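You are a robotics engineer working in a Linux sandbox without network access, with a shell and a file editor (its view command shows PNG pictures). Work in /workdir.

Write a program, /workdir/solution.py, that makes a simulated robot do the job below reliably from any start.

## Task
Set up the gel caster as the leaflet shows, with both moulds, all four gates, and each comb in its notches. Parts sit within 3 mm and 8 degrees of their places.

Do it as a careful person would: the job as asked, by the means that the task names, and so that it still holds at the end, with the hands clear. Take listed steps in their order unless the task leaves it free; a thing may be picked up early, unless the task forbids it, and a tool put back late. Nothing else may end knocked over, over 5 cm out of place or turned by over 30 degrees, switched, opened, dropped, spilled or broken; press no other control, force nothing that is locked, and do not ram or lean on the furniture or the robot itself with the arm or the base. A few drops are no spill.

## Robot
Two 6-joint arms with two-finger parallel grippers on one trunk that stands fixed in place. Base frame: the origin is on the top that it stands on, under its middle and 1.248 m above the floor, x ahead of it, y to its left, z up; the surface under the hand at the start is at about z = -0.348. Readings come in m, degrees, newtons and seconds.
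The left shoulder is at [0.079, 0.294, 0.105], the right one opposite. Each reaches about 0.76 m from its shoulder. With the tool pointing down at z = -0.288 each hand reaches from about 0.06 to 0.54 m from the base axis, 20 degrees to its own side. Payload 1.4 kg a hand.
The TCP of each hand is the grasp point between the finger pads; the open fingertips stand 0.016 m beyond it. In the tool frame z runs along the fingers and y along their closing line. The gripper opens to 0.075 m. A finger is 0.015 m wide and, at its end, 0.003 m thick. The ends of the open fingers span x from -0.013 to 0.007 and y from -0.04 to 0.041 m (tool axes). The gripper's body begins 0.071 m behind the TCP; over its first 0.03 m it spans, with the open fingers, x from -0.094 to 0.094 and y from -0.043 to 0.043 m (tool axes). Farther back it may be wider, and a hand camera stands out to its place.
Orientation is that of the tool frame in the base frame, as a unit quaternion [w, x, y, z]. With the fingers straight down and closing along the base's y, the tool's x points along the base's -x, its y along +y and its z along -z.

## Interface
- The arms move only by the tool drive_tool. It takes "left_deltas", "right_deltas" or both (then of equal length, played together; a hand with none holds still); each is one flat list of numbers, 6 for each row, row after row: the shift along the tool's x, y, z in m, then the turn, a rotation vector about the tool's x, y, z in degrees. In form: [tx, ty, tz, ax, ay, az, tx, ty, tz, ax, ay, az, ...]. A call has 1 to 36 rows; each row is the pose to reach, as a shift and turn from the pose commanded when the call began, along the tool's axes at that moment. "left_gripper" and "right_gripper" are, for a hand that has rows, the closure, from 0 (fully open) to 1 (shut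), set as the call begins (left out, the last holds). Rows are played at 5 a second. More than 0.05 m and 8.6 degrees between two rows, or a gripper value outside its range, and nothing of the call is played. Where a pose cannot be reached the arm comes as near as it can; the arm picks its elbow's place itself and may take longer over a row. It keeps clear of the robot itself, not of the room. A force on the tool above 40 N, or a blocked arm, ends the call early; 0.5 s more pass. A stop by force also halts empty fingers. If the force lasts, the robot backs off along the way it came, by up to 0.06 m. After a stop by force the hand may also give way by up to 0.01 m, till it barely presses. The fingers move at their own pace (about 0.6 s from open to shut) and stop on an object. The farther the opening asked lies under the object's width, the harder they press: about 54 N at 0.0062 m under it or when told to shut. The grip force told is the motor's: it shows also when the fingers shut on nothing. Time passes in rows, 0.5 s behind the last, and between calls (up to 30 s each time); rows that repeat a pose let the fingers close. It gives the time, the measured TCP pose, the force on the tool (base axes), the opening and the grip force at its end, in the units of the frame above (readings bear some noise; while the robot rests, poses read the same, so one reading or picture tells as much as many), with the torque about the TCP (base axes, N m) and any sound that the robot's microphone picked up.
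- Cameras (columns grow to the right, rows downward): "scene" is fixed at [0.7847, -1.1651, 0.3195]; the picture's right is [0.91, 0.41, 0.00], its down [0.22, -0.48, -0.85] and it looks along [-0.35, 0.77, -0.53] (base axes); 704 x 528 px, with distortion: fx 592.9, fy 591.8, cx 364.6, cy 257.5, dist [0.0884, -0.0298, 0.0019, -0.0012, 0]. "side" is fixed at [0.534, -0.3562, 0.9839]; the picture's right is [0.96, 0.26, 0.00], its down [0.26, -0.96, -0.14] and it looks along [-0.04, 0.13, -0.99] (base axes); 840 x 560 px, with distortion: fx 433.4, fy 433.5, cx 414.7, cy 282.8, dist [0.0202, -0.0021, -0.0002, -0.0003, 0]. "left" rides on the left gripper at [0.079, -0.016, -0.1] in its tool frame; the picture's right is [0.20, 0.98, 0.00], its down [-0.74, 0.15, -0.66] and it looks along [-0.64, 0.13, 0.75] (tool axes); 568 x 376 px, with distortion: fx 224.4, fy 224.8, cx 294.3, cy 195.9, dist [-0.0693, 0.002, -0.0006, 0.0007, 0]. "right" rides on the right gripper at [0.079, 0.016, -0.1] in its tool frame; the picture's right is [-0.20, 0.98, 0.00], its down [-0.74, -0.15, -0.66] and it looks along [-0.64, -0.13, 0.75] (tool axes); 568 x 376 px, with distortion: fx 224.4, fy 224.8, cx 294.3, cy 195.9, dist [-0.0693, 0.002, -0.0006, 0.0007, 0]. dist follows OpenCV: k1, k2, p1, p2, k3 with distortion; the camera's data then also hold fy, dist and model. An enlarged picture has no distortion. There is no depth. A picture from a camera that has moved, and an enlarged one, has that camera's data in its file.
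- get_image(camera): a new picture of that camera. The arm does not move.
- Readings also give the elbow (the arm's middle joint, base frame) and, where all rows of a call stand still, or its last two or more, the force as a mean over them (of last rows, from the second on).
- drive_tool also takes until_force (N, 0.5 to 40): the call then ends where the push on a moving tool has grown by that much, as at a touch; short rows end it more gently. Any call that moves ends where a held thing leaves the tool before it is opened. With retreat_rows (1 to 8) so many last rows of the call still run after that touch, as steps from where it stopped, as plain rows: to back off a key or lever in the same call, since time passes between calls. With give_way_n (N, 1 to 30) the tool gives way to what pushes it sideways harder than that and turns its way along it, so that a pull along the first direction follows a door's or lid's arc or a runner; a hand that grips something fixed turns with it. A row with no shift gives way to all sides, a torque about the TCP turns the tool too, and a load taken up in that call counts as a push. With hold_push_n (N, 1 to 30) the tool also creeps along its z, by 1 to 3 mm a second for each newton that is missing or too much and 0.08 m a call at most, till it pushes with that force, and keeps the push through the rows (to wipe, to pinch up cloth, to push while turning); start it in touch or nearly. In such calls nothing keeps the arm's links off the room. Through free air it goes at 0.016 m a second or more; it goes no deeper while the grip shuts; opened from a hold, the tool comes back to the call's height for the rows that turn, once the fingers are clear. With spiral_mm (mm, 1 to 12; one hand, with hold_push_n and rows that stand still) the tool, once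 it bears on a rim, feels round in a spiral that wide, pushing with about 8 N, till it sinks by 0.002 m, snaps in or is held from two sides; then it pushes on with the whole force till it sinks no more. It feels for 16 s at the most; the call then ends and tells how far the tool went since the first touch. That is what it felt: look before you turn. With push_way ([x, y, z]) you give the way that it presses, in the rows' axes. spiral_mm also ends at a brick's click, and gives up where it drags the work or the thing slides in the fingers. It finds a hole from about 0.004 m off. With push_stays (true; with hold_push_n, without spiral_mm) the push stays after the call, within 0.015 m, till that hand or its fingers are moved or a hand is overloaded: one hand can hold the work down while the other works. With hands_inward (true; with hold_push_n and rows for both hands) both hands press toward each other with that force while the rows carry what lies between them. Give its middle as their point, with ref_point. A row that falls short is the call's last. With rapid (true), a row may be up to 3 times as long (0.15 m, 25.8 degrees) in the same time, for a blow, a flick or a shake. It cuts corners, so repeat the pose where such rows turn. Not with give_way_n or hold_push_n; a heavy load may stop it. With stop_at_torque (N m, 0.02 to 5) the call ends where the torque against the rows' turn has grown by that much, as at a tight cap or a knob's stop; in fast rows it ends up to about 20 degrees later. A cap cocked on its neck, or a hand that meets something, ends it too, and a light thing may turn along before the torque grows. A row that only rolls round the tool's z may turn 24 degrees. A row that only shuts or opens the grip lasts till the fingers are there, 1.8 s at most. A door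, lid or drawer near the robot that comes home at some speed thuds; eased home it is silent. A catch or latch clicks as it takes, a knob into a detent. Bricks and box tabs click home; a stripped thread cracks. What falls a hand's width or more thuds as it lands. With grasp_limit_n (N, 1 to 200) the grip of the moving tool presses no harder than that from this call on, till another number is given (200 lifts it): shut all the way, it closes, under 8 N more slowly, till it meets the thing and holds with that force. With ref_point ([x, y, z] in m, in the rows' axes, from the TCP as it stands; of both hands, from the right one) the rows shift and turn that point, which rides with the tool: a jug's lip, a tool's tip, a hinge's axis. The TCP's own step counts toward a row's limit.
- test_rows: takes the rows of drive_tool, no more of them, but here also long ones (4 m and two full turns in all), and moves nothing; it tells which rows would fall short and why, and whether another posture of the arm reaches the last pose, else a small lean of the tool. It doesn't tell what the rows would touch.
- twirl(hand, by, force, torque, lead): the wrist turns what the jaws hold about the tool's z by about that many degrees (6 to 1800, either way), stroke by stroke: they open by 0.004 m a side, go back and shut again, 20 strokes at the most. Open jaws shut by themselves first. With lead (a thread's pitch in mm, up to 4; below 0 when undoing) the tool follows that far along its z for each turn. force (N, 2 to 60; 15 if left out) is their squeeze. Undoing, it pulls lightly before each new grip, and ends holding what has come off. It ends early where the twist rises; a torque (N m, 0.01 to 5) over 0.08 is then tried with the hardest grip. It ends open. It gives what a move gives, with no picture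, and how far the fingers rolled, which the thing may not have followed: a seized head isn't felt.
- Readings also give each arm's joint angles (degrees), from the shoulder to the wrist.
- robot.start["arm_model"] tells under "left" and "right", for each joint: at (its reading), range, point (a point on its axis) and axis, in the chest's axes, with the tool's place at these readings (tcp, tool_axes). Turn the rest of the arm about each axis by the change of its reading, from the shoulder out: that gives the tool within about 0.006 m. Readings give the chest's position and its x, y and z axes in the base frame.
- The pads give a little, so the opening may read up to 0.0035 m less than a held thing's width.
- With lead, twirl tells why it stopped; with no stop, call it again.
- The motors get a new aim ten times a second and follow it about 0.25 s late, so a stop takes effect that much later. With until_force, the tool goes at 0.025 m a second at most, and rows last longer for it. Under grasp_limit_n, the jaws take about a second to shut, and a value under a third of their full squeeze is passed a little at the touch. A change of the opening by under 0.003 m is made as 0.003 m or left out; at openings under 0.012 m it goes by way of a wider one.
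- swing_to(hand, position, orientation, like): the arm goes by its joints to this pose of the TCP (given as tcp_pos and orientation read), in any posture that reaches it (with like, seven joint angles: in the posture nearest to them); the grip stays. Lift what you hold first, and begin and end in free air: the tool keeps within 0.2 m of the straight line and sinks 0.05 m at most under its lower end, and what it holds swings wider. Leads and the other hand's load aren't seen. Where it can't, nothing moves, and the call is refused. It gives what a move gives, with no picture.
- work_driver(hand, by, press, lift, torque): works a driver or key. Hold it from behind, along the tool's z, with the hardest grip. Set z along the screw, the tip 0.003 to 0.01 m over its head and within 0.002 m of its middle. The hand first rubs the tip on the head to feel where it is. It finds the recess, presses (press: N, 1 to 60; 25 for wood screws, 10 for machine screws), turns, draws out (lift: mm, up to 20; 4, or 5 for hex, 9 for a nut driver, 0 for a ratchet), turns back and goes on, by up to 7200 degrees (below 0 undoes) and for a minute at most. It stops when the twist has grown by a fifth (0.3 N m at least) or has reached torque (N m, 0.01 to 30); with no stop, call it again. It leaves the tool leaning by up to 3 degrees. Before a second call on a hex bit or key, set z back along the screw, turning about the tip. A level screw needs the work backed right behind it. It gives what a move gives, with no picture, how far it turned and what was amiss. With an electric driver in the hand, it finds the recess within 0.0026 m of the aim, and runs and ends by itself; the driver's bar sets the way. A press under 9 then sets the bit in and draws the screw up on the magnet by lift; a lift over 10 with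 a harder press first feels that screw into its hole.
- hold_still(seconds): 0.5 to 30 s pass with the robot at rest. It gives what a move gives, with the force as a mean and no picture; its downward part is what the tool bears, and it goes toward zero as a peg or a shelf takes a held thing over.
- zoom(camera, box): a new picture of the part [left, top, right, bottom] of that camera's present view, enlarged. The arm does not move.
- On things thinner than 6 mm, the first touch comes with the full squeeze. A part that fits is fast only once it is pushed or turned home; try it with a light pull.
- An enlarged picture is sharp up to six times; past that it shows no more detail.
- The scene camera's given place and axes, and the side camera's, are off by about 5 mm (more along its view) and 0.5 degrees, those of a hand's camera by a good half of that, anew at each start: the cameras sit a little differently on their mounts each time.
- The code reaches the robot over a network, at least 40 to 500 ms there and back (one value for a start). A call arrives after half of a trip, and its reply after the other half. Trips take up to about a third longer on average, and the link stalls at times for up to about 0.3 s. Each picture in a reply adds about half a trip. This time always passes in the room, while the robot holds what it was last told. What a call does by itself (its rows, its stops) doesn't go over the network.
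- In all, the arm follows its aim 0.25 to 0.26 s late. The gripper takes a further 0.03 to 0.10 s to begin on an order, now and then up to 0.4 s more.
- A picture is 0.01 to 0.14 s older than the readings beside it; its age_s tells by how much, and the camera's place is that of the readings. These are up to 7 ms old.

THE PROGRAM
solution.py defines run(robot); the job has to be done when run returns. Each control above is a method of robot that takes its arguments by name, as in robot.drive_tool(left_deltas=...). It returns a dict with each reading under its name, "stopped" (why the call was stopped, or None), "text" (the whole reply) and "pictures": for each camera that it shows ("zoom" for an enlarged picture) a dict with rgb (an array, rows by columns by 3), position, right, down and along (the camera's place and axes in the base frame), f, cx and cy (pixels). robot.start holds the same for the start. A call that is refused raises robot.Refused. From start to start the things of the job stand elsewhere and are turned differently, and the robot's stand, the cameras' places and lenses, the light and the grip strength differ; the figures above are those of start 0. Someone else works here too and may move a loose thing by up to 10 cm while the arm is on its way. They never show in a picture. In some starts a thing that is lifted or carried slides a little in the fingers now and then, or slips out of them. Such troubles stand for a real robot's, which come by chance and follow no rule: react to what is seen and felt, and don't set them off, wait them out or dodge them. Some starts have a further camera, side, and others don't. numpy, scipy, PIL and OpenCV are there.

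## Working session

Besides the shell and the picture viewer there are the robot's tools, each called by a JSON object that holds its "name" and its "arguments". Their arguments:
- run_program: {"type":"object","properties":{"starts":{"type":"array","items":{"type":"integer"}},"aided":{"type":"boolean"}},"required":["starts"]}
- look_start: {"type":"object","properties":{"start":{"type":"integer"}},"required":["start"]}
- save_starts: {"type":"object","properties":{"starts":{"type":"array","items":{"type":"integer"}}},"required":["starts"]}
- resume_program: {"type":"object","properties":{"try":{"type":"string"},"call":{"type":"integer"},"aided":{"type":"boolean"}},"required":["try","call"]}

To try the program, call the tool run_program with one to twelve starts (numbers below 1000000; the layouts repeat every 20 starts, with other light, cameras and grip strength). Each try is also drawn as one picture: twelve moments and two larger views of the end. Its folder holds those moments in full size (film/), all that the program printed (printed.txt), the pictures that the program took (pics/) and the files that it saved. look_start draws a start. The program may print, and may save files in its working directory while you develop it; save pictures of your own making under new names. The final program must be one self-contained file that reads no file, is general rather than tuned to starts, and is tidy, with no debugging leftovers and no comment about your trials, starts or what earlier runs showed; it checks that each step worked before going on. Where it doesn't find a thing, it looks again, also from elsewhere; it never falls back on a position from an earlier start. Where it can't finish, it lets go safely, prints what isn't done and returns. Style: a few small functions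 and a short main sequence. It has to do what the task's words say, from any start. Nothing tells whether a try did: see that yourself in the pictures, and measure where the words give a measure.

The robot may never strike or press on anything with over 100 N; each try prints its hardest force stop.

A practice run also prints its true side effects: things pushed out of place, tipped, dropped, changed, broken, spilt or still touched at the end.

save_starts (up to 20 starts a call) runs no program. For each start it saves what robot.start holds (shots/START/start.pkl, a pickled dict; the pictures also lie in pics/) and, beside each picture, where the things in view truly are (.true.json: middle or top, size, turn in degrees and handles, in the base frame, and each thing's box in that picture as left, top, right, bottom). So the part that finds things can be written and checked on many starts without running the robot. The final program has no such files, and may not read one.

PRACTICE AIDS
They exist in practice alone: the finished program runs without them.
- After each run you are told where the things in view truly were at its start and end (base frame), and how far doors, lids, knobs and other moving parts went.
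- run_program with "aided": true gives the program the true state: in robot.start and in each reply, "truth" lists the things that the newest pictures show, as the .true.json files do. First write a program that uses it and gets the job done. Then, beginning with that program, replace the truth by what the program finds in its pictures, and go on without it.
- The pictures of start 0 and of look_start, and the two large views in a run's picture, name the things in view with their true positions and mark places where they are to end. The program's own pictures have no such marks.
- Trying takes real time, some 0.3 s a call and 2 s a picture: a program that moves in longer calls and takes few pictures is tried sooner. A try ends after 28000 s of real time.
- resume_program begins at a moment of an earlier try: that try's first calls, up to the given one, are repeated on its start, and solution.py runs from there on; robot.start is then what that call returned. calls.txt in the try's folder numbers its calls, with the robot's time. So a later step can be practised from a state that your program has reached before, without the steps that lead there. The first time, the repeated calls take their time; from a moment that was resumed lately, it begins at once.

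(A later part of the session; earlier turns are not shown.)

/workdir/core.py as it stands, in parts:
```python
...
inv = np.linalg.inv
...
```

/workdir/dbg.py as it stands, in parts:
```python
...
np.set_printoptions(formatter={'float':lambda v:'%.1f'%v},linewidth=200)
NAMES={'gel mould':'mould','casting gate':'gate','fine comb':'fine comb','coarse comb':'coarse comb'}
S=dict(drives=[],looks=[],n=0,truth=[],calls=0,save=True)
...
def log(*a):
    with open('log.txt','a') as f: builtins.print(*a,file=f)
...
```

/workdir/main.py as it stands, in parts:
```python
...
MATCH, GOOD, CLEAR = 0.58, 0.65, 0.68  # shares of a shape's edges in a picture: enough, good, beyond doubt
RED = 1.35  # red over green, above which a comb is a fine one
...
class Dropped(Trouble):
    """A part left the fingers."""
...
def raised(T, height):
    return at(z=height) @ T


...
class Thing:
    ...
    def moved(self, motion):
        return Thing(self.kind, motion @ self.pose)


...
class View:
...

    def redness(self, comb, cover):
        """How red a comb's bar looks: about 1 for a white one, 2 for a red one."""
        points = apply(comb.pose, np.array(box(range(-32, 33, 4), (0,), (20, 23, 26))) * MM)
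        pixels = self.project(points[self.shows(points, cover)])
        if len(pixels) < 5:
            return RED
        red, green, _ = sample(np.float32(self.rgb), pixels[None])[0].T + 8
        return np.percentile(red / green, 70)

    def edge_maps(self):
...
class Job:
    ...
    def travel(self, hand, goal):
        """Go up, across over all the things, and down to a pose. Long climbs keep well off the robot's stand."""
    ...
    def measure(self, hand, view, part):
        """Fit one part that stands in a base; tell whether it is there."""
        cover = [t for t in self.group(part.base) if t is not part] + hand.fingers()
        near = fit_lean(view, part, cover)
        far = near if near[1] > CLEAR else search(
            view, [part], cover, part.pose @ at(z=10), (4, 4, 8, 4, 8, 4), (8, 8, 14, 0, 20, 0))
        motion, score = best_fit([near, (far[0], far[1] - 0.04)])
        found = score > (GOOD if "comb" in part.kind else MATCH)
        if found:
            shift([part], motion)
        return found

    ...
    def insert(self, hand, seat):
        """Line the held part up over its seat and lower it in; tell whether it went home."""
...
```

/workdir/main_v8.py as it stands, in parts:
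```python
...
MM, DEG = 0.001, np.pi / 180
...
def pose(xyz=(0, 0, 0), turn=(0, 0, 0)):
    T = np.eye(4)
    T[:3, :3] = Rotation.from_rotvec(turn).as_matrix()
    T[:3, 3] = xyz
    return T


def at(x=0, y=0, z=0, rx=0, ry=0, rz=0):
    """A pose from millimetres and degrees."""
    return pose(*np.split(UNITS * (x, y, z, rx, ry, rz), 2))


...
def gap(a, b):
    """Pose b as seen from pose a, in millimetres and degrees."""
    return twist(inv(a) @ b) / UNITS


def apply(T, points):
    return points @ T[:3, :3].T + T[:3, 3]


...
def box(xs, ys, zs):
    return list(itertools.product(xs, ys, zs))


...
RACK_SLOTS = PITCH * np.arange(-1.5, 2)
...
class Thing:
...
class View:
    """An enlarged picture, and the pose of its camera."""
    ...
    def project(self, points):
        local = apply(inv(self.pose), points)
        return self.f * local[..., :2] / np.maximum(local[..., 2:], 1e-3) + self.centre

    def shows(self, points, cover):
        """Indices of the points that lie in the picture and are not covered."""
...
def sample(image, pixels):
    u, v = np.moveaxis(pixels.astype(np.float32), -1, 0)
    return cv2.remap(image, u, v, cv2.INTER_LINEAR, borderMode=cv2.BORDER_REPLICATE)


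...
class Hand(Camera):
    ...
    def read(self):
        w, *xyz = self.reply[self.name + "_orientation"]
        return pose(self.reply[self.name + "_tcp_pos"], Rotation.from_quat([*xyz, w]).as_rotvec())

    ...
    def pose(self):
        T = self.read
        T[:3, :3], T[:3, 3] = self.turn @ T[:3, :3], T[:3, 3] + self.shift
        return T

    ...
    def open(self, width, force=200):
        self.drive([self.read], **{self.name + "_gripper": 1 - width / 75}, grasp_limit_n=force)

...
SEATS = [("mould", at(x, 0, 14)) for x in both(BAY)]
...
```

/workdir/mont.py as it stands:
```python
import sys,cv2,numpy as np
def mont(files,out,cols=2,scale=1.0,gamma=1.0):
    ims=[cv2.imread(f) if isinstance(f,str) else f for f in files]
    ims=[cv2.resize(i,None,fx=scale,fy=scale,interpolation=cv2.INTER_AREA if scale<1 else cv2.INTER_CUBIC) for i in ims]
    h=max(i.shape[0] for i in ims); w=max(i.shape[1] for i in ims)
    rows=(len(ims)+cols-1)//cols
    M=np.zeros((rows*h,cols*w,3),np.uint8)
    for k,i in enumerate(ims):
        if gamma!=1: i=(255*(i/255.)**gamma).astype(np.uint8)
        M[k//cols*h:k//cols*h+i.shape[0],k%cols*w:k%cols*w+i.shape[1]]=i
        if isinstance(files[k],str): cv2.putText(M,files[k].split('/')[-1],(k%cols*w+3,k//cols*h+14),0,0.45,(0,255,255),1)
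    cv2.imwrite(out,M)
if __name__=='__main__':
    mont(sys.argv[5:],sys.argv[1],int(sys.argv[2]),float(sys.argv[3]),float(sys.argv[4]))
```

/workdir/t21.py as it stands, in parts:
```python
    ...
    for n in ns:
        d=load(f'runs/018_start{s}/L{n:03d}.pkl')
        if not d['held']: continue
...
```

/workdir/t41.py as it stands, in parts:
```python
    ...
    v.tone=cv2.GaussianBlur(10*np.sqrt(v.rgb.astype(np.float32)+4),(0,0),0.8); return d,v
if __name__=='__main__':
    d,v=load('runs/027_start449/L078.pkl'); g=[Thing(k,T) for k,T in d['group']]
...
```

View /workdir/v/false.png

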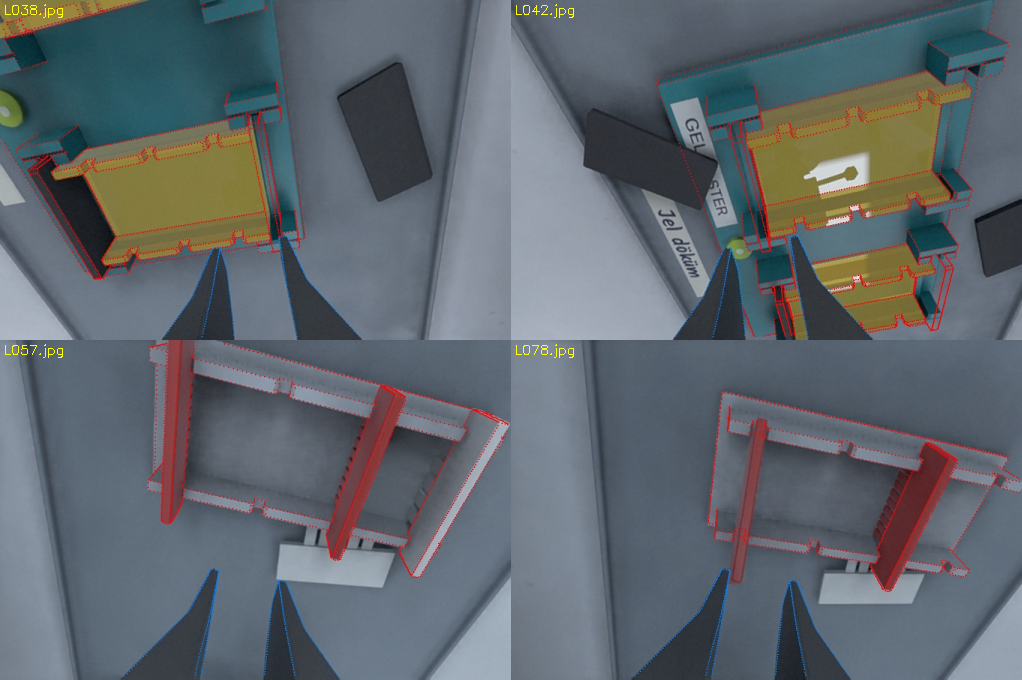

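```bash
cd /workdir && ls -d runs/*/ | while read d; do n=$(ls $d | grep -c 'L.*pkl'); [ $n -gt 0 ] && echo -n "$(basename $d | cut -c1-3) "; done | tr ' ' '\n' | uniq -c | tr '\n' ';'; echo; grep -n -A6 RELEASE runs/025_start*/log.txt | sed -n 14,32p | cut -c1-200
```

```text
      2 012;      4 014;      4 017;      8 018;     12 019;     12 020;     10 021;     12 023;      6 024;     12 025;      4 027;      2 032;     10 033;
runs/025_start307/log.txt-102-   #95 t159 l rows 3 d [-1.1 -0.3 -28.2 0.0 -0.0 0.0] F [1.6 -0.9 -1.8] w 74.8 g 0  
runs/025_start307/log.txt-103-   #96 t163 l rows 19 d [5.8 261.1 -353.1 -0.3 5.6 2.4] F [-0.2 -0.6 -0.9] w 74.8 g 0  
--
runs/025_start307/log.txt:143:RELEASE caster [0.1 0.0 0.0 0.6 0.4 -0.2]
runs/025_start307/log.txt-144-   #126 t212 r rows 2 d [-0.0 0.0 0.0 0.0 0.0 -0.0] F [-1.9 -2.1 2.7] w 23.3 g 0  
runs/025_start307/log.txt-145-   #127 t213 r rows 6 d [-15.2 1.8 -28.4 -0.0 0.0 0.0] F [2.2 2.2 -2.4] w 23.3 g 0  
runs/025_start307/log.txt-146- L37 #128 r caster sc 0.74 corr [0.8 1.8 -2.9] base [347.0 45.8 86.5]
runs/025_start307/log.txt-147-    measure 0.76 [1.5 0.8 0.1 1.7 -0.0 0.1] True
runs/025_start307/log.txt-148-PICK right gate [312.5 -286.2 -332.4] lean -10
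runs/025_start307/log.txt-149-   #129 t217 r rows 2 d [-0.0 -0.0 -0.0 -0.0 0.0 -0.0] F [3.1 3.0 -3.1] w 23.3 g 0  
--
runs/025_start307/log.txt:184:RELEASE caster [1.0 -0.2 -0.1 -0.1 -0.2 0.1]
runs/025_start307/log.txt-185-   #156 t259 r rows 2 d [0.0 0.0 0.0 -0.0 -0.0 0.0] F [-1.4 -3.2 1.9] w 23.3 g 0  
runs/025_start307/log.txt-186-   #157 t261 r rows 6 d [-4.4 0.5 -31.8 0.0 0.0 0.0] F [1.1 2.9 -2.3] w 23.3 g 0  
runs/025_start307/log.txt-187- L48 #158 r caster sc 0.77 corr [-3.6 1.9 -1.0] base [347.0 36.9 86.0]
runs/025_start307/log.txt-188-    measure 0.75 [0.9 -0.0 -0.0 0.0 -0.2 0.1] True
runs/025_start307/log.txt-189-PICK right gate [404.2 -288.6 -332.4] lean -5
runs/025_start307/log.txt-190-   #159 t263 r rows 2 d [0.0 0.0 -0.0 0.0 0.0 -0.0] F [2.2 2.6 -2.3] w 23.3 g 0  
--
```

```bash
cd /workdir && cat > t51.py <<'E'
import re,glob,pickle,sys,numpy as np,cv2
import main_v8 as m; sys.modules['main']=m
from main_v8 import *
import dbg
def load(f):
    d=pickle.load(open(f,'rb')); v=View.__new__(View); v.rgb=cv2.imdecode(d['jpg'],1); v.f=d['f']; v.centre=d['centre']; v.size=np.array(v.rgb.shape[1::-1]); v.pose=d['cam']
    v.tone=cv2.GaussianBlur(10*np.sqrt(v.rgb.astype(np.float32)+4),(0,0),0.8)
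    g=[Thing(k,p) for k,p in d['group']]; fing=[Thing('finger'+s,d['pose']@at(y=k*d['width']/2)) for s,k in (('+',1),('-',-1))]
    return d,v,g,fing
def colours(v,part,cover):
    pts=apply(part.pose,np.array(box(range(-32,33,4),(0,),part.height-np.array([2,5,8])))*MM)
    px=v.project(pts[v.shows(pts,cover)])
    return sample(np.float32(v.rgb),px[None])[0] if len(px) else np.zeros((0,3))
if __name__=='__main__':
    rows=[]
    for f in sorted(sum((glob.glob(f'runs/{r}_*/log.txt') for r in ('020','021','023','025','033')),[])):
        L=open(f).read().split('\n'); mode=None
        for i,l in enumerate(L):
            if l.startswith(('PICK','RELEASE')): mode=l[:4]
            if 'measure' in l:
                n=next(int(k.split()[0][1:]) for k in L[i::-1] if k.startswith(' L'))
                p=f.replace('log.txt',f'L{n:03d}.pkl'); d,v,g,fing=load(p)
                if not d['truth'] or g[0].kind=='mould': continue
                tr=[t for t in map(dbg.true_thing,d['truth']) if t]
                med=np.median(v.rgb.reshape(-1,3),0)
                slots=[(k,g[0].pose@s) for k,s in SEATS[2:]] if g[0].kind=='caster' else [(k,g[0].pose@at(0,y,z)) for y in RACK_SLOTS for k,z in ([('gate',11)] if 'gate' in g[0].kind else [('fine comb',23),('coarse comb',23)])]
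                tip=apply(d['pose'],np.array([0,0,.03]))
                for k,P in slots:
                    there=[t for t in g[1:] if t.kind.split()[-1]==k.split()[-1] and norm(gap(P,t.pose)[:3])<9]
                    part=Thing(k,there[0].pose if there else P)
                    c=apply(part.pose,np.array([0,0,(17 if k=='gate' else 5.5)*MM]))
                    dist=min([norm(apply(t.pose,np.array([0,0,(17 if k=='gate' else 5.5)*MM]))-c)/MM for t in tr if t.kind==k] or [999])
                    rows.append(dict(f=p,mode=mode,base=g[0].kind,kind=k,believed=bool(there) and there[0].kind==k,other=bool(there) and there[0].kind!=k,dist=dist,near=norm((tip-P[:3,3])[:2])/MM,med=med,col=colours(v,part,[t for t in g if t not in there]+fing),n=len(g)))
    pickle.dump(rows,open('v/colours.pkl','wb')); print(len(rows))
E
time python t51.py
cat > t52.py <<'E'
import pickle,numpy as np
np.set_printoptions(precision=2,suppress=True,linewidth=200)
R=pickle.load(open('v/colours.pkl','rb'))
def feat(r):
    c=np.log(r['col']+8); b=c-np.log(r['med']+8)
    return np.array([np.median(c.mean(1)),np.median(b.mean(1)),np.median(c[:,0]-c[:,1]),np.median(c[:,0]-c[:,2]),np.median(np.ptp(c,axis=1))])
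for base in ('caster','rack'):
  for kind in ('gate','fine comb','coarse comb'):
    S=[r for r in R if base in r['base'] and r['kind']==kind and len(r['col'])>=5 and not r['other']]
    for name,T in (('pos',[r for r in S if r['believed'] and r['near']<30 and '033' not in r['f']]),('neg',[r for r in S if not r['believed'] and '033' not in r['f']])):
        F=np.array([feat(r) for r in T])
        print(base,kind,name,len(T),' | '.join(f"{n} "+str(np.percentile(F[:,i],[0,2,50,98,100])) for i,n in ((1,'rel'),(2,'r-g'),(4,'ptp'))))
E
python t52.py
```

```text
3344
caster gate pos 91 rel [-1.43 -1.13 -0.91 -0.6  -0.57] | r-g [-0.17 -0.17 -0.1  -0.05 -0.04] | ptp [0.11 0.12 0.19 0.29 0.3 ]
caster gate neg 172 rel [-1.15 -0.71  0.12  0.39  0.49] | r-g [-1.18 -1.08 -0.13  0.1   0.13] | ptp [0.11 0.17 0.31 1.22 1.37]
caster fine comb pos 29 rel [-0.55 -0.55 -0.46 -0.11 -0.1 ] | r-g [0.74 0.77 1.09 1.19 1.19] | ptp [0.75 0.78 1.11 1.25 1.28]
caster fine comb neg 146 rel [-1.67 -0.54 -0.01  0.17  0.23] | r-g [-0.74 -0.67  0.07  0.11  0.13] | ptp [0.22 0.25 0.92 1.06 1.1 ]
caster coarse comb pos 25 rel [0.41 0.42 0.5  0.67 0.75] | r-g [-0.11 -0.11 -0.1  -0.07 -0.06] | ptp [0.08 0.08 0.15 0.2  0.2 ]
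caster coarse comb neg 148 rel [-1.7  -1.1   0.    0.16  0.21] | r-g [-0.86 -0.84  0.06  0.11  0.13] | ptp [0.22 0.26 0.92 1.06 1.12]
rack gate pos 74 rel [-1.28 -1.26 -1.08 -0.82 -0.7 ] | r-g [-0.18 -0.17 -0.1  -0.05 -0.04] | ptp [0.12 0.13 0.19 0.3  0.31]
rack gate neg 78 rel [-0.12 -0.09  0.09  0.57  0.89] | r-g [-0.2  -0.19 -0.12 -0.06 -0.05] | ptp [0.12 0.14 0.23 0.34 0.36]
rack fine comb pos 35 rel [-0.89 -0.88 -0.8  -0.51 -0.45] | r-g [0.96 1.   1.27 1.33 1.34] | ptp [0.98 1.   1.31 1.48 1.49]
rack fine comb neg 75 rel [-0.12 -0.11  0.04  0.32  0.36] | r-g [-0.17 -0.16 -0.13 -0.08 -0.08] | ptp [0.12 0.16 0.23 0.31 0.31]
rack coarse comb pos 29 rel [-0.02 -0.01  0.11  0.6   0.61] | r-g [-0.16 -0.15 -0.1  -0.07 -0.06] | ptp [0.08 0.08 0.15 0.23 0.25]
rack coarse comb neg 75 rel [-0.12 -0.11  0.04  0.32  0.36] | r-g [-0.17 -0.16 -0.13 -0.08 -0.08] | ptp [0.12 0.16 0.23 0.31 0.31]
real	0m12.016s
user	0m11.239s
sys	0m0.241s
```

```bash
cd /workdir && cat > t52.py <<'E'
import pickle,numpy as np,collections
np.set_printoptions(precision=2,suppress=True,linewidth=200)
R=pickle.load(open('v/colours.pkl','rb'))
def share(r):
    c=(r['col']+8); grey=c.max(1)<1.6*c.min(1); dark=c.max(1)<0.75*(r['med'].max()+8)
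    return {'gate':grey&dark,'coarse comb':grey&~dark,'fine comb':c[:,0]>1.35*c[:,1]}[r['kind']].mean()
for base in ('caster','rack'):
  for kind in ('gate','fine comb','coarse comb'):
    S=[r for r in R if base in r['base'] and r['kind']==kind and not r['other']]
    for name,T in (('pos',[r for r in S if r['believed'] and r['near']<30 and '033' not in r['f']]),('pos any',[r for r in S if r['believed'] and '033' not in r['f'] and len(r['col'])>4]),('neg',[r for r in S if not r['believed'] and '033' not in r['f'] and len(r['col'])>4])):
        print(base,kind,name,len(T),'n>=',min(len(r['col']) for r in T),np.percentile([share(r) for r in T],[0,2,50,98,100]))
for r in R:
    if '033' in r['f'] and r['believed'] and r['mode']=='RELE' and r['near']<30 and (r['dist']>3 or share(r)<0.8): print(r['f'][14:],r['base'],r['kind'],'%.0f'%r['dist'],len(r['col']),'%.2f'%share(r))
E
python t52.py
```

```text
caster gate pos 91 n>= 31 [1. 1. 1. 1. 1.]
caster gate pos any 231 n>= 5 [0.93 0.98 1.   1.   1.  ]
caster gate neg 172 n>= 5 [0.   0.   0.   0.06 0.19]
caster fine comb pos 29 n>= 51 [1. 1. 1. 1. 1.]
caster fine comb pos any 35 n>= 43 [1. 1. 1. 1. 1.]
caster fine comb neg 146 n>= 5 [0. 0. 0. 0. 0.]
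caster coarse comb pos 25 n>= 51 [1. 1. 1. 1. 1.]
caster coarse comb pos any 43 n>= 9 [0.78 0.79 1.   1.   1.  ]
caster coarse comb neg 148 n>= 5 [0.   0.   0.12 0.93 1.  ]
rack gate pos 74 n>= 50 [0.8  0.91 1.   1.   1.  ]
rack gate pos any 174 n>= 5 [0.8  0.98 1.   1.   1.  ]
rack gate neg 78 n>= 5 [0.   0.   0.   0.11 0.27]
rack fine comb pos 35 n>= 43 [1. 1. 1. 1. 1.]
rack fine comb pos any 102 n>= 11 [1. 1. 1. 1. 1.]
rack fine comb neg 75 n>= 7 [0. 0. 0. 0. 0.]
rack coarse comb pos 29 n>= 48 [0.82 0.92 1.   1.   1.  ]
rack coarse comb pos any 69 n>= 6 [0.65 0.69 1.   1.   1.  ]
rack coarse comb neg 75 n>= 7 [0.78 0.83 1.   1.   1.  ]
620/L038.pkl caster gate 6 51 1.00
621/L033.pkl caster gate 15 51 1.00
621/L038.pkl caster gate 69 51 0.25
621/L042.pkl caster gate 66 51 0.00
621/L053.pkl caster gate 14 51 1.00
621/L069.pkl caster coarse comb 5 51 1.00
621/L110.pkl caster gate 78 37 0.00
621/L110.pkl caster fine comb 7 51 1.00
621/L125.pkl caster fine comb 8 51 1.00
621/L136.pkl caster gate 79 47 0.00
621/L136.pkl caster fine comb 6 51 1.00
624/L038.pkl caster gate 7 51 1.00
624/L050.pkl caster gate 4 51 1.00
624/L056.pkl caster gate 106 51 0.10
624/L071.pkl caster coarse comb 9 51 1.00
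624/L086.pkl caster fine comb 10 51 1.00
624/L091.pkl caster fine comb 103 51 0.00
626/L026.pkl caster gate 47 51 0.00
626/L041.pkl caster gate 9 51 1.00
626/L042.pkl caster gate 9 51 1.00
626/L052.pkl caster coarse comb 14 51 0.41
628/L032.pkl caster gate 12 51 1.00
628/L043.pkl caster gate 10 51 1.00
629/L034.pkl caster gate 3 51 1.00
630/L037.pkl caster gate 17 51 1.00
630/L066.pkl caster gate 19 51 1.00
630/L077.pkl caster gate 13 51 1.00
630/L089.pkl caster coarse comb 298 27 0.04
630/L094.pkl caster coarse comb 109 51 0.04
632/L029.pkl caster gate 264 51 0.00
632/L043.pkl caster gate 14 51 1.00
632/L054.pkl caster gate 6 51 1.00
632/L071.pkl caster gate 88 51 0.02
632/L071.pkl caster coarse comb 11 51 1.00
632/L083.pkl caster coarse comb 9 51 1.00
632/L088.pkl caster coarse comb 10 51 1.00
632/L089.pkl caster fine comb 113 51 0.00
633/L032.pkl caster gate 56 51 0.08
639/L033.pkl caster gate 9 51 1.00
639/L045.pkl caster gate 7 51 1.00
639/L060.pkl caster gate 8 51 1.00
```

```bash
cd /workdir && show(){ echo "== $1"; awk -v pat="$2" -v n=$3 '$0~pat&&!s{s=NR} s&&NR<s+n' runs/033_start$1/log.txt | grep -v redness | cut -c1-170; }; show 620 'INJECT gate 0.32' 20; show 628 'INJECT gate 0.27' 22; show 639 'INJECT coarse' 24; show 633 'INJECT gate' 12
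```

```text
== 620
INJECT gate 0.32 call 164
RELEASE gate rack [-82.1 5.9 75.3 -0.6 -6.8 -0.0]
   #165 t248 r rows 2 d [0.0 0.0 -0.0 -0.0 -0.0 0.0] F [-0.1 -0.1 0.0] w 23.3 g 0  
   #166 t249 r rows 2 d [0.0 -0.0 0.0 0.0 -0.0 0.0] F [0.0 -0.2 2.0] w 23.3 g 0  
 L48 #167 r gate rack sc 0.80 corr [-1.2 1.0 -3.8] base [352.9 -288.6 -85.2]
    measure 0.63 [-0.4 -4.0 3.4 -1.9 5.0 -0.2] True
PICK right gate [414.7 -282.9 -329.4] lean -5
   #168 t252 r rows 2 d [0.0 -0.0 0.0 0.0 -0.0 0.0] F [-0.6 -0.4 0.4] w 23.3 g 0  
   #169 t253 r rows 5 d [96.1 -0.3 17.5 -0.6 -12.5 -0.0] F [1.8 -0.2 -1.4] w 23.3 g 0  
 L49 #170 r gate rack sc 0.63 corr [2.1 0.3 -3.2] base [343.6 -283.4 -85.0] hand [3.2 -2.8 -59.8 -0.3 1.6 1.5]
   #171 t262 r rows 9 d [-6.4 1.8 33.9 1.2 -1.6 -1.5] F [-0.8 -0.1 1.2] w 23.3 g 0  
 L50 #172 r gate rack sc 0.60 corr [2.8 0.8 -3.0] base [343.8 -282.5 -85.0] hand [-2.3 -1.7 -28.0 0.8 -1.6 -0.8]
   #173 t265 r rows 8 d [0.1 2.5 2.2 0.1 1.6 0.7] F [-1.1 -0.5 1.6] w 23.3 g 0  
 L51 #174 r gate rack sc 0.60 corr [3.0 0.9 -3.1] base [344.0 -282.7 -85.0] hand [-4.1 1.0 -25.3 1.0 0.1 -0.7]
   #175 t268 r rows 6 d [3.8 -1.5 25.4 -0.1 -0.1 0.6] F [-0.5 -0.5 1.2] w 23.3 g 0  
 L52 #176 r gate rack sc 0.57 corr [3.0 0.9 -3.1] base [344.0 -282.7 -85.0] hand [0.9 0.8 -0.6 1.1 0.2 -0.1]
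FIND gate rack
   #177 t270 r rows 5 d [-7.8 3.3 -47.6 0.0 -0.0 0.0] F [0.7 0.3 -2.3] w 23.3 g 0  
   #178 t276 r rows 23 d [-17.7 72.4 -81.5 12.6 3.4 93.9] F [0.9 0.7 -1.9] w 23.3 g 0  
 C6 side gate rack False sc 0.59 vote 0.95 guess [ 378 -129    0    0] got 
== 628
INJECT gate 0.27 call 163
RELEASE gate rack [100.7 -7.3 75.6 3.1 4.2 0.4]
   #164 t258 r rows 2 d [0.0 -0.0 -0.0 -0.0 -0.0 -0.0] F [0.1 -0.6 1.5] w 23.3 g 0  
   #165 t260 r rows 2 d [-0.0 0.0 0.0 -0.0 -0.0 0.0] F [-0.5 -0.1 -0.1] w 23.3 g 0  
 L48 #166 r gate rack sc 0.77 corr [1.7 -0.6 2.9] base [389.5 -325.1 91.8]
    measure 0.72 [-4.8 -1.3 3.5 0.6 -1.7 0.5] True
PICK right gate [325.0 -331.7 -327.0] lean -5
   #167 t263 r rows 2 d [-0.0 0.0 0.0 0.0 -0.0 0.0] F [-0.2 -0.1 0.8] w 23.3 g 0  
   #168 t264 r rows 6 d [107.2 7.2 16.8 4.5 -8.0 -0.7] F [0.5 -0.6 1.4] w 23.3 g 0  
 L49 #169 r gate rack sc 0.59 corr [2.6 1.5 1.7] base [389.2 -329.1 91.3] hand [-5.1 1.7 -56.8 1.0 -1.1 0.3]
   #170 t271 r rows 9 d [2.7 0.0 31.0 -0.8 1.1 -0.3] F [0.7 -1.2 1.3] w 23.3 g 0  
 L50 #171 r gate rack sc 0.56 corr [2.6 1.5 1.7] base [389.2 -329.1 91.3] hand [-4.7 -1.4 -25.7 0.4 -1.2 -1.1]
FIND gate rack
   #172 t273 r rows 3 d [-2.5 -0.7 -22.3 -0.0 0.0 0.0] F [0.2 0.0 -2.0] w 23.3 g 0  
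   #173 t278 r rows 22 d [-13.7 -16.6 -86.0 10.0 2.5 92.4] F [1.0 -0.2 -0.7] w 23.3 g 0  
 C6 side gate rack False sc 0.59 vote 0.99 guess [-188  145    2  -30] got 
 C7 side gate rack False sc 0.72 vote 0.99 guess [-212   41    2  -80] got 
 C8 right gate rack False sc 0.71 vote 0.99 guess [-12 -47   2 -60] got 
 C9 side gate rack False sc 0.69 vote 0.02 guess [676  73   2 -10] got 
   #182 t292 r rows 14 d [25.5 100.1 -298.3 -0.1 -0.0 0.2] F [0.7 -1.7 -2.1] w 23.3 g 0  
   #183 t295 l rows 12 d [42.0 -268.0 -29.3 0.4 -4.9 0.4] F [-1.9 1.6 -1.7] w 74.8 g 0  
 C10 left gate rack False sc 0.37 vote 0.74 guess [300 -95   2 -90] got 
== 639
INJECT coarse comb 0.50 call 210
RELEASE caster [-188.2 3.3 56.5 0.6 0.4 1.2]
   #211 t336 r rows 2 d [0.0 0.0 0.0 -0.0 0.0 0.0] F [-2.2 -0.6 -1.9] w 23.3 g 0  
   #212 t338 r rows 2 d [0.0 0.0 0.0 -0.0 0.0 -0.0] F [-2.1 -1.1 -0.8] w 23.3 g 0  
 L64 #213 r caster sc 0.74 corr [-6.5 -1.2 1.4] base [295.1 15.0 -88.8]
    measure 0.82 [0.0 3.7 -7.6 -2.1 -5.2 -2.8] True
   #214 t347 r rows 22 d [172.4 12.1 -76.0 9.9 9.3 90.5] F [-0.7 1.0 -0.1] w 23.3 g 0  
PICK left coarse comb [322.2 71.6 27.5] lean -15
   #215 t348 l rows 2 d [0.0 0.0 0.0 0.0 0.0 0.0] F [-0.5 -0.3 0.1] w 23.3 g 0  
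   #216 t353 l rows 22 d [-2.5 -272.0 36.9 7.5 -7.7 91.4] F [-2.6 2.3 -0.8] w 23.3 g 0  
 L65 #217 l caster sc 0.68 corr [-4.1 -1.4 -1.7] base [298.7 15.0 -90.2] hand [-11.0 -3.7 -55.6 0.8 1.1 -2.7]
   #218 t359 l rows 9 d [2.7 6.1 30.5 0.2 -1.1 2.5] F [1.6 1.5 1.5] w 23.3 g 0  
 L66 #219 l caster sc 0.66 corr [-3.8 -1.6 -1.5] base [299.0 15.1 -89.9] hand [-9.7 -0.2 -25.1 1.4 -0.9 0.9]
   #220 t364 l rows 6 d [9.5 1.8 25.1 -0.5 0.9 -1.1] F [0.3 0.1 0.8] w 23.3 g 0  
 L67 #221 l caster sc 0.64 corr [-4.3 -1.6 -1.5] base [300.9 15.8 -89.6] hand [-0.7 -1.0 0.2 1.1 -0.3 0.3]
    measure 0.47 [0.0 0.0 0.0 -0.0 0.0 0.0] False
   #222 t368 l rows 2 d [0.0 0.0 0.0 0.0 -0.0 0.0] F [-2.6 1.5 -0.6] w 0.0 g 4  
   #223 t369 l rows 2 d [-0.0 -0.0 0.0 0.0 -0.0 0.0] F [-1.6 1.6 -1.8] w 23.0 g 0  
FIND caster
   #224 t371 l rows 4 d [-5.9 -0.5 -41.7 0.0 0.0 0.0] F [0.3 0.4 -2.3] w 23.0 g 0  
   #225 t376 l rows 22 d [-60.0 -16.0 -30.3 -11.1 4.3 -92.4] F [-2.6 2.1 -1.6] w 23.0 g 0  
 C6 side caster True sc 0.76 vote 0.59 guess [-8 -1 -5  0] got [-4  1 -5  0]c
PICK left coarse comb [326.0 70.1 27.5] lean -15
== 633
INJECT gate 0.88 call 114
RELEASE caster [-43.5 18.3 70.3 4.6 0.2 3.6]
   #115 t185 r rows 2 d [0.0 0.0 0.0 0.0 0.0 -0.0] F [0.9 0.1 0.4] w 23.2 g 0  
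   #116 t186 r rows 2 d [-0.0 0.0 0.0 0.0 -0.0 -0.0] F [0.0 -0.7 1.9] w 23.2 g 0  
 L31 #117 r caster sc 0.44 corr [3.7 0.4 -2.4] base [351.0 37.4 90.2]
   #118 t189 r rows 3 d [-31.6 -20.8 32.2 5.9 -0.3 0.8] F [-1.5 -1.7 1.3] w 23.2 g 0  
 L32 #119 r caster sc 0.63 corr [6.9 2.8 -0.4] base [363.7 34.7 94.3]
    measure 0.43 [0.0 0.0 0.0 -0.0 0.0 0.0] False
   #120 t209 l rows 18 d [-22.5 -312.0 259.1 0.5 -4.5 0.7] F [-4.0 2.8 3.5] w 74.7 g 0  left hand out of reach, approached as far as the arm can: row 11 (row 11: the arm 
   #121 t210 l rows 7 d [-19.4 -95.8 86.8 0.1 -3.1 -1.4] F [-0.9 1.1 2.5] w 74.7 g 0  left hand out of reach, approached as far as the arm can: row 1 (row 1: the arm woul
   #122 t210 l rows 7 d [-17.9 -96.0 86.4 -0.1 -2.9 -1.0] F [-1.2 0.9 1.4] w 74.7 g 0  left hand out of reach, approached as far as the arm can: row 1 (row 1: the arm wou
   #123 t211 l rows 7 d [-17.8 -96.0 86.5 -0.1 -2.9 -1.0] F [-1.4 0.8 1.5] w 74.7 g 0  left hand out of reach, approached as far as the arm can: row 1 (row 1: the arm wou
```

```bash
cd /workdir && cp main.py main_rescue_unfinished.py && cp main_v8.py main.py && cat > e50.py <<'E'
s=open('main.py').read()
def rep(a,b):
    global s
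    assert s.count(a)==1,(s.count(a),a); s=s.replace(a,b)
rep('''    def redness(self, comb, cover):
        """How red a comb's bar looks: about 1 for a white one, 2 for a red one."""
        points = apply(comb.pose, np.array(box(range(-32, 33, 4), (0,), (20, 23, 26))) * MM)
        pixels = self.project(points[self.shows(points, cover)])
        if len(pixels) < 5:
            return RED
        red, green, _ = sample(np.float32(self.rgb), pixels[None])[0].T + 8
        return np.percentile(red / green, 70)
''','''    def colours(self, plate, cover):
        """The colours seen on the upper part of a gate or comb."""
        points = apply(plate.pose @ at(z=plate.height), np.array(box(range(-32, 33, 4), (0,), (-8, -5, -2))) * MM)
        u, v = np.round(self.project(points[self.shows(points, cover)])).astype(int).T
        return self.rgb[v, u] + 8.0

    def redness(self, comb, cover):
        """How red a comb's bar looks: about 1 for a white one, 2 for a red one."""
        red, green, _ = self.colours(comb, cover).T
        return np.percentile(red / green, 70) if len(red) > 4 else RED

    def has(self, plate, cover):
        """Whether a plate's place shows its colour: black for a gate, white or red for a comb."""
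        colours = self.colours(plate, cover)
        grey = colours.max(1) < 1.8 * colours.min(1)
        dark = colours.max(1) < 0.75 * (np.median(self.rgb.max(2)) + 8)
        hits = {"gate": grey & dark, "coarse comb": grey & ~dark, "fine comb": colours[:, 0] > RED * colours[:, 1]}
        return hits[plate.kind].sum() > max(10, len(colours) / 2)
''')
rep('''        """Fit one part that stands in a base; tell whether it is there."""
''','''        """Fit one part that stands in a base; tell whether it is there. An empty slot has a plate's edges too."""
''')
rep('''        found = score > (GOOD if "comb" in part.kind else MATCH)
''','''        found = score > (GOOD if "comb" in part.kind else MATCH) and (
            part.kind == "mould" or view.has(part.moved(motion), cover))
''')
open('main.py','w').write(s)
E
python e50.py && cat > t53.py <<'E'
import re,glob,pickle,sys,numpy as np,cv2,collections
import main as m
from main import *
def load(f):
    d=pickle.load(open(f,'rb')); v=View.__new__(View); v.rgb=cv2.imdecode(d['jpg'],1); v.f=d['f']; v.centre=d['centre']; v.size=np.array(v.rgb.shape[1::-1]); v.pose=d['cam']
    v.tone=cv2.GaussianBlur(10*np.sqrt(v.rgb.astype(np.float32)+4),(0,0),0.8)
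    g=[Thing(k,p) for k,p in d['group']]; fing=[Thing('finger'+s,d['pose']@at(y=k*d['width']/2)) for s,k in (('+',1),('-',-1))]
    return d,v,g,fing
if __name__=='__main__':
    out=collections.defaultdict(list)
    for f in sorted(glob.glob('runs/*/log.txt')):
        if f[5:8] in('032','033') or f[5:8]<'017': continue
        L=open(f).read().split('\n'); mode=None
        for i,l in enumerate(L):
            if l.startswith(('PICK','PLACE')): mode=l[:4]
            if l.startswith('PICK'): kind=re.match(r'PICK \w+ ([a-z ]+) \[',l)[1]
            if 'measure' in l and kind!='mould':
                n=next(int(k.split()[0][1:]) for k in L[i::-1] if k.startswith(' L'))
                p=f.replace('log.txt',f'L{n:03d}.pkl')
                try: d,v,g,fing=load(p)
                except FileNotFoundError: continue
                c=[t for t in g if t.kind==kind]
                if not c: continue
                part=min(c,key=lambda t:norm((t.pose-d['pose'])[:2,3])); cover=[t for t in g if t is not part]+fing
                col=v.colours(part,cover)
                out[mode,kind].append((v.has(part,cover),len(col),np.median(col.max(1)/col.min(1)),np.median(col.max(1))/(np.median(v.rgb.max(2))+8),p))
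    for k,o in sorted(out.items()):
        a=np.array([x[:4] for x in o],float)
        print(k,len(o),'passed',int(a[:,0].sum()),'n>=',a[:,1].min(),'ratio %.2f-%.2f'%(a[:,2].min(),a[:,2].max()),'light %.2f-%.2f'%(a[:,3].min(),a[:,3].max()),[x[4] for x in o if not x[0]][:5])
E
python t53.py
```

```text
('PICK', 'coarse comb') 141 passed 141 n>= 21.0 ratio 1.04-1.27 light 0.84-1.88 []
('PICK', 'fine comb') 125 passed 125 n>= 50.0 ratio 2.14-4.66 light 0.78-1.23 []
('PICK', 'gate') 313 passed 305 n>= 21.0 ratio 1.05-1.40 light 0.26-1.19 ['runs/023_start307/L039.pkl', 'runs/023_start307/L042.pkl', 'runs/023_start307/L043.pkl', 'runs/023_start307/L046.pkl', 'runs/023_start307/L047.pkl']
('PLAC', 'coarse comb') 106 passed 106 n>= 51.0 ratio 1.04-1.24 light 1.38-1.73 []
('PLAC', 'fine comb') 108 passed 108 n>= 51.0 ratio 1.75-4.09 light 1.01-1.38 []
('PLAC', 'gate') 253 passed 253 n>= 51.0 ratio 1.05-1.41 light 0.28-0.48 []
```

```bash
cd /workdir && head -5 runs/023_start307/printed.txt | cut -c1-250; sed -i "s/\[:5\])/[:9])/" t53.py; python t53.py | grep "'gate'" | cut -c60-; python mont.py v/g.png 2 0.55 1 runs/023_start307/L036.jpg runs/023_start307/L039.jpg
cat > t54.py <<'E'
# replay release checks of the forced drops, and empty bays for moulds
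from t53 import *
import types,dbg
def check(v,g,fing,part):
    for t in g: t.base=g[0]
    part.base=g[0]
    job=Job.__new__(Job); job.things=g+([part] if part not in g else [])
    return job.measure(types.SimpleNamespace(fingers=lambda:fing),v,part)
n=0;acc=[]
for f in sorted(glob.glob('runs/025_*/L*.pkl'))[::2]:
    d,v,g,fing=load(f)
    if g[0].kind!='caster' or d['held']: continue
    for k,s in SEATS:
        P=g[0].pose@s
        if any(t.kind==k and norm(gap(P,t.pose)[:3])<9 for t in g): continue
        if k!='mould' and n%3: n+=1; continue
        n+=1; part=Thing(k,P); acc.append((k,bool(check(v,g,fing,part)),f,gap(P,part.pose).round()))
print(collections.Counter(a[:2] for a in acc)); print([a for a in acc if a[1]])
E
time python t54.py
```

```text
Stopped: no hand reaches a gate and its place.
Not in place: gate, coarse comb, fine comb, fine comb, coarse comb
notes ['refined gate rack 0.63>0.68', '#136 find gate rack', 'refined gate rack 0.62>0.65', '#154 find gate rack', 'refined gate rack 0.64>0.69', 'refined gate rack 0.65>0.70', '#176 find gate rack', 'refined gate rack 0.65>0.69', 'refined gate rack 
looks 73 min score 0.58 median 0.72 real 748 cpu 127
ght 0.26-1.19 ['runs/023_start307/L039.pkl', 'runs/023_start307/L042.pkl', 'runs/023_start307/L043.pkl', 'runs/023_start307/L046.pkl', 'runs/023_start307/L047.pkl', 'runs/023_start307/L048.pkl', 'runs/023_start307/L049.pkl', 'runs/027_start424/L028.pkl']
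ght 0.28-0.48 []
Counter({('fine comb', False): 37, ('gate', False): 32, ('coarse comb', False): 31, ('mould', False): 4})
[]
real	0m36.093s
user	0m35.473s
sys	0m0.353s
```

View /workdir/v/g.png

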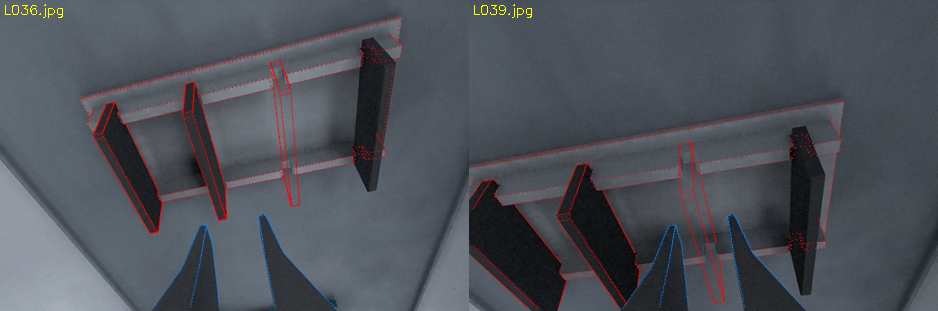

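```bash
cd /workdir && grep -B3 -A3 ' L28 ' runs/027_start424/log.txt | cut -c1-150; cat > inj5.py <<'E'
"""dev only: drop one plate on purpose somewhere on its way"""
import os, dbg, main as m
from main import *
def go(robot):
    s=int(os.getcwd().split('start')[1]); rng=np.random.default_rng(s); count={}; which=[1,2,5,1,6,3,5,2][s%8]
    place=m.Job.place
    def p(job,hand,seat):
        part=hand.held
        if part.kind!='mould': count[part]=count.get(part,0)+1
        if count.get(part)==1 and len(count)==which:
            goal=raised(job.caster.pose@seat,50)@inv(hand.grip); u=rng.uniform(0.2,1); u=(1-np.cos(np.pi*u))/2
            T=hand.pose@at(*gap(hand.pose,goal)*u); T[2,3]=(job.level+115)*MM
            job.travel(hand,T@at(rx=rng.normal()*3,ry=rng.normal()*4))
            hand.held=None; hand.open(12); hand.held=part; dbg.say('INJECT',part.kind,'%.2f'%u,'call',dbg.S['calls']); raise Dropped('injected')
        return place(job,hand,seat)
    m.Job.place=p
    dbg.go(robot)
E
cat > solution.py <<'E'
import sys; sys.path.insert(0,'/workdir')
import inj5
def run(robot): inj5.go(robot)
E
```

```text
RELEASE gate rack [0.6 3.0 8.8 0.8 -0.0 -0.0]
   #109 t176 l rows 2 d [0.0 0.0 -0.0 0.0 0.0 -0.0] F [-0.8 -0.2 -0.1] w 23.1 g 0  
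   #110 t178 l rows 4 d [-2.6 -0.0 -20.9 0.0 0.0 -0.0] F [0.0 -0.4 -0.7] w 23.1 g 0  
 L28 #111 l gate rack sc 0.68 corr [-3.9 -2.7 0.8] base [310.0 230.4 88.8] hand [-4.4 -2.3 -28.2 1.2 0.4 -0.1]
    measure 0.75 [0.5 -0.6 0.2 -9.9 0.1 -0.1] True
FIND gate rack
   #112 t181 l rows 3 d [-2.9 -0.0 -23.5 -0.0 -0.0 -0.0] F [-0.2 0.6 -1.5] w 23.1 g 0  
```

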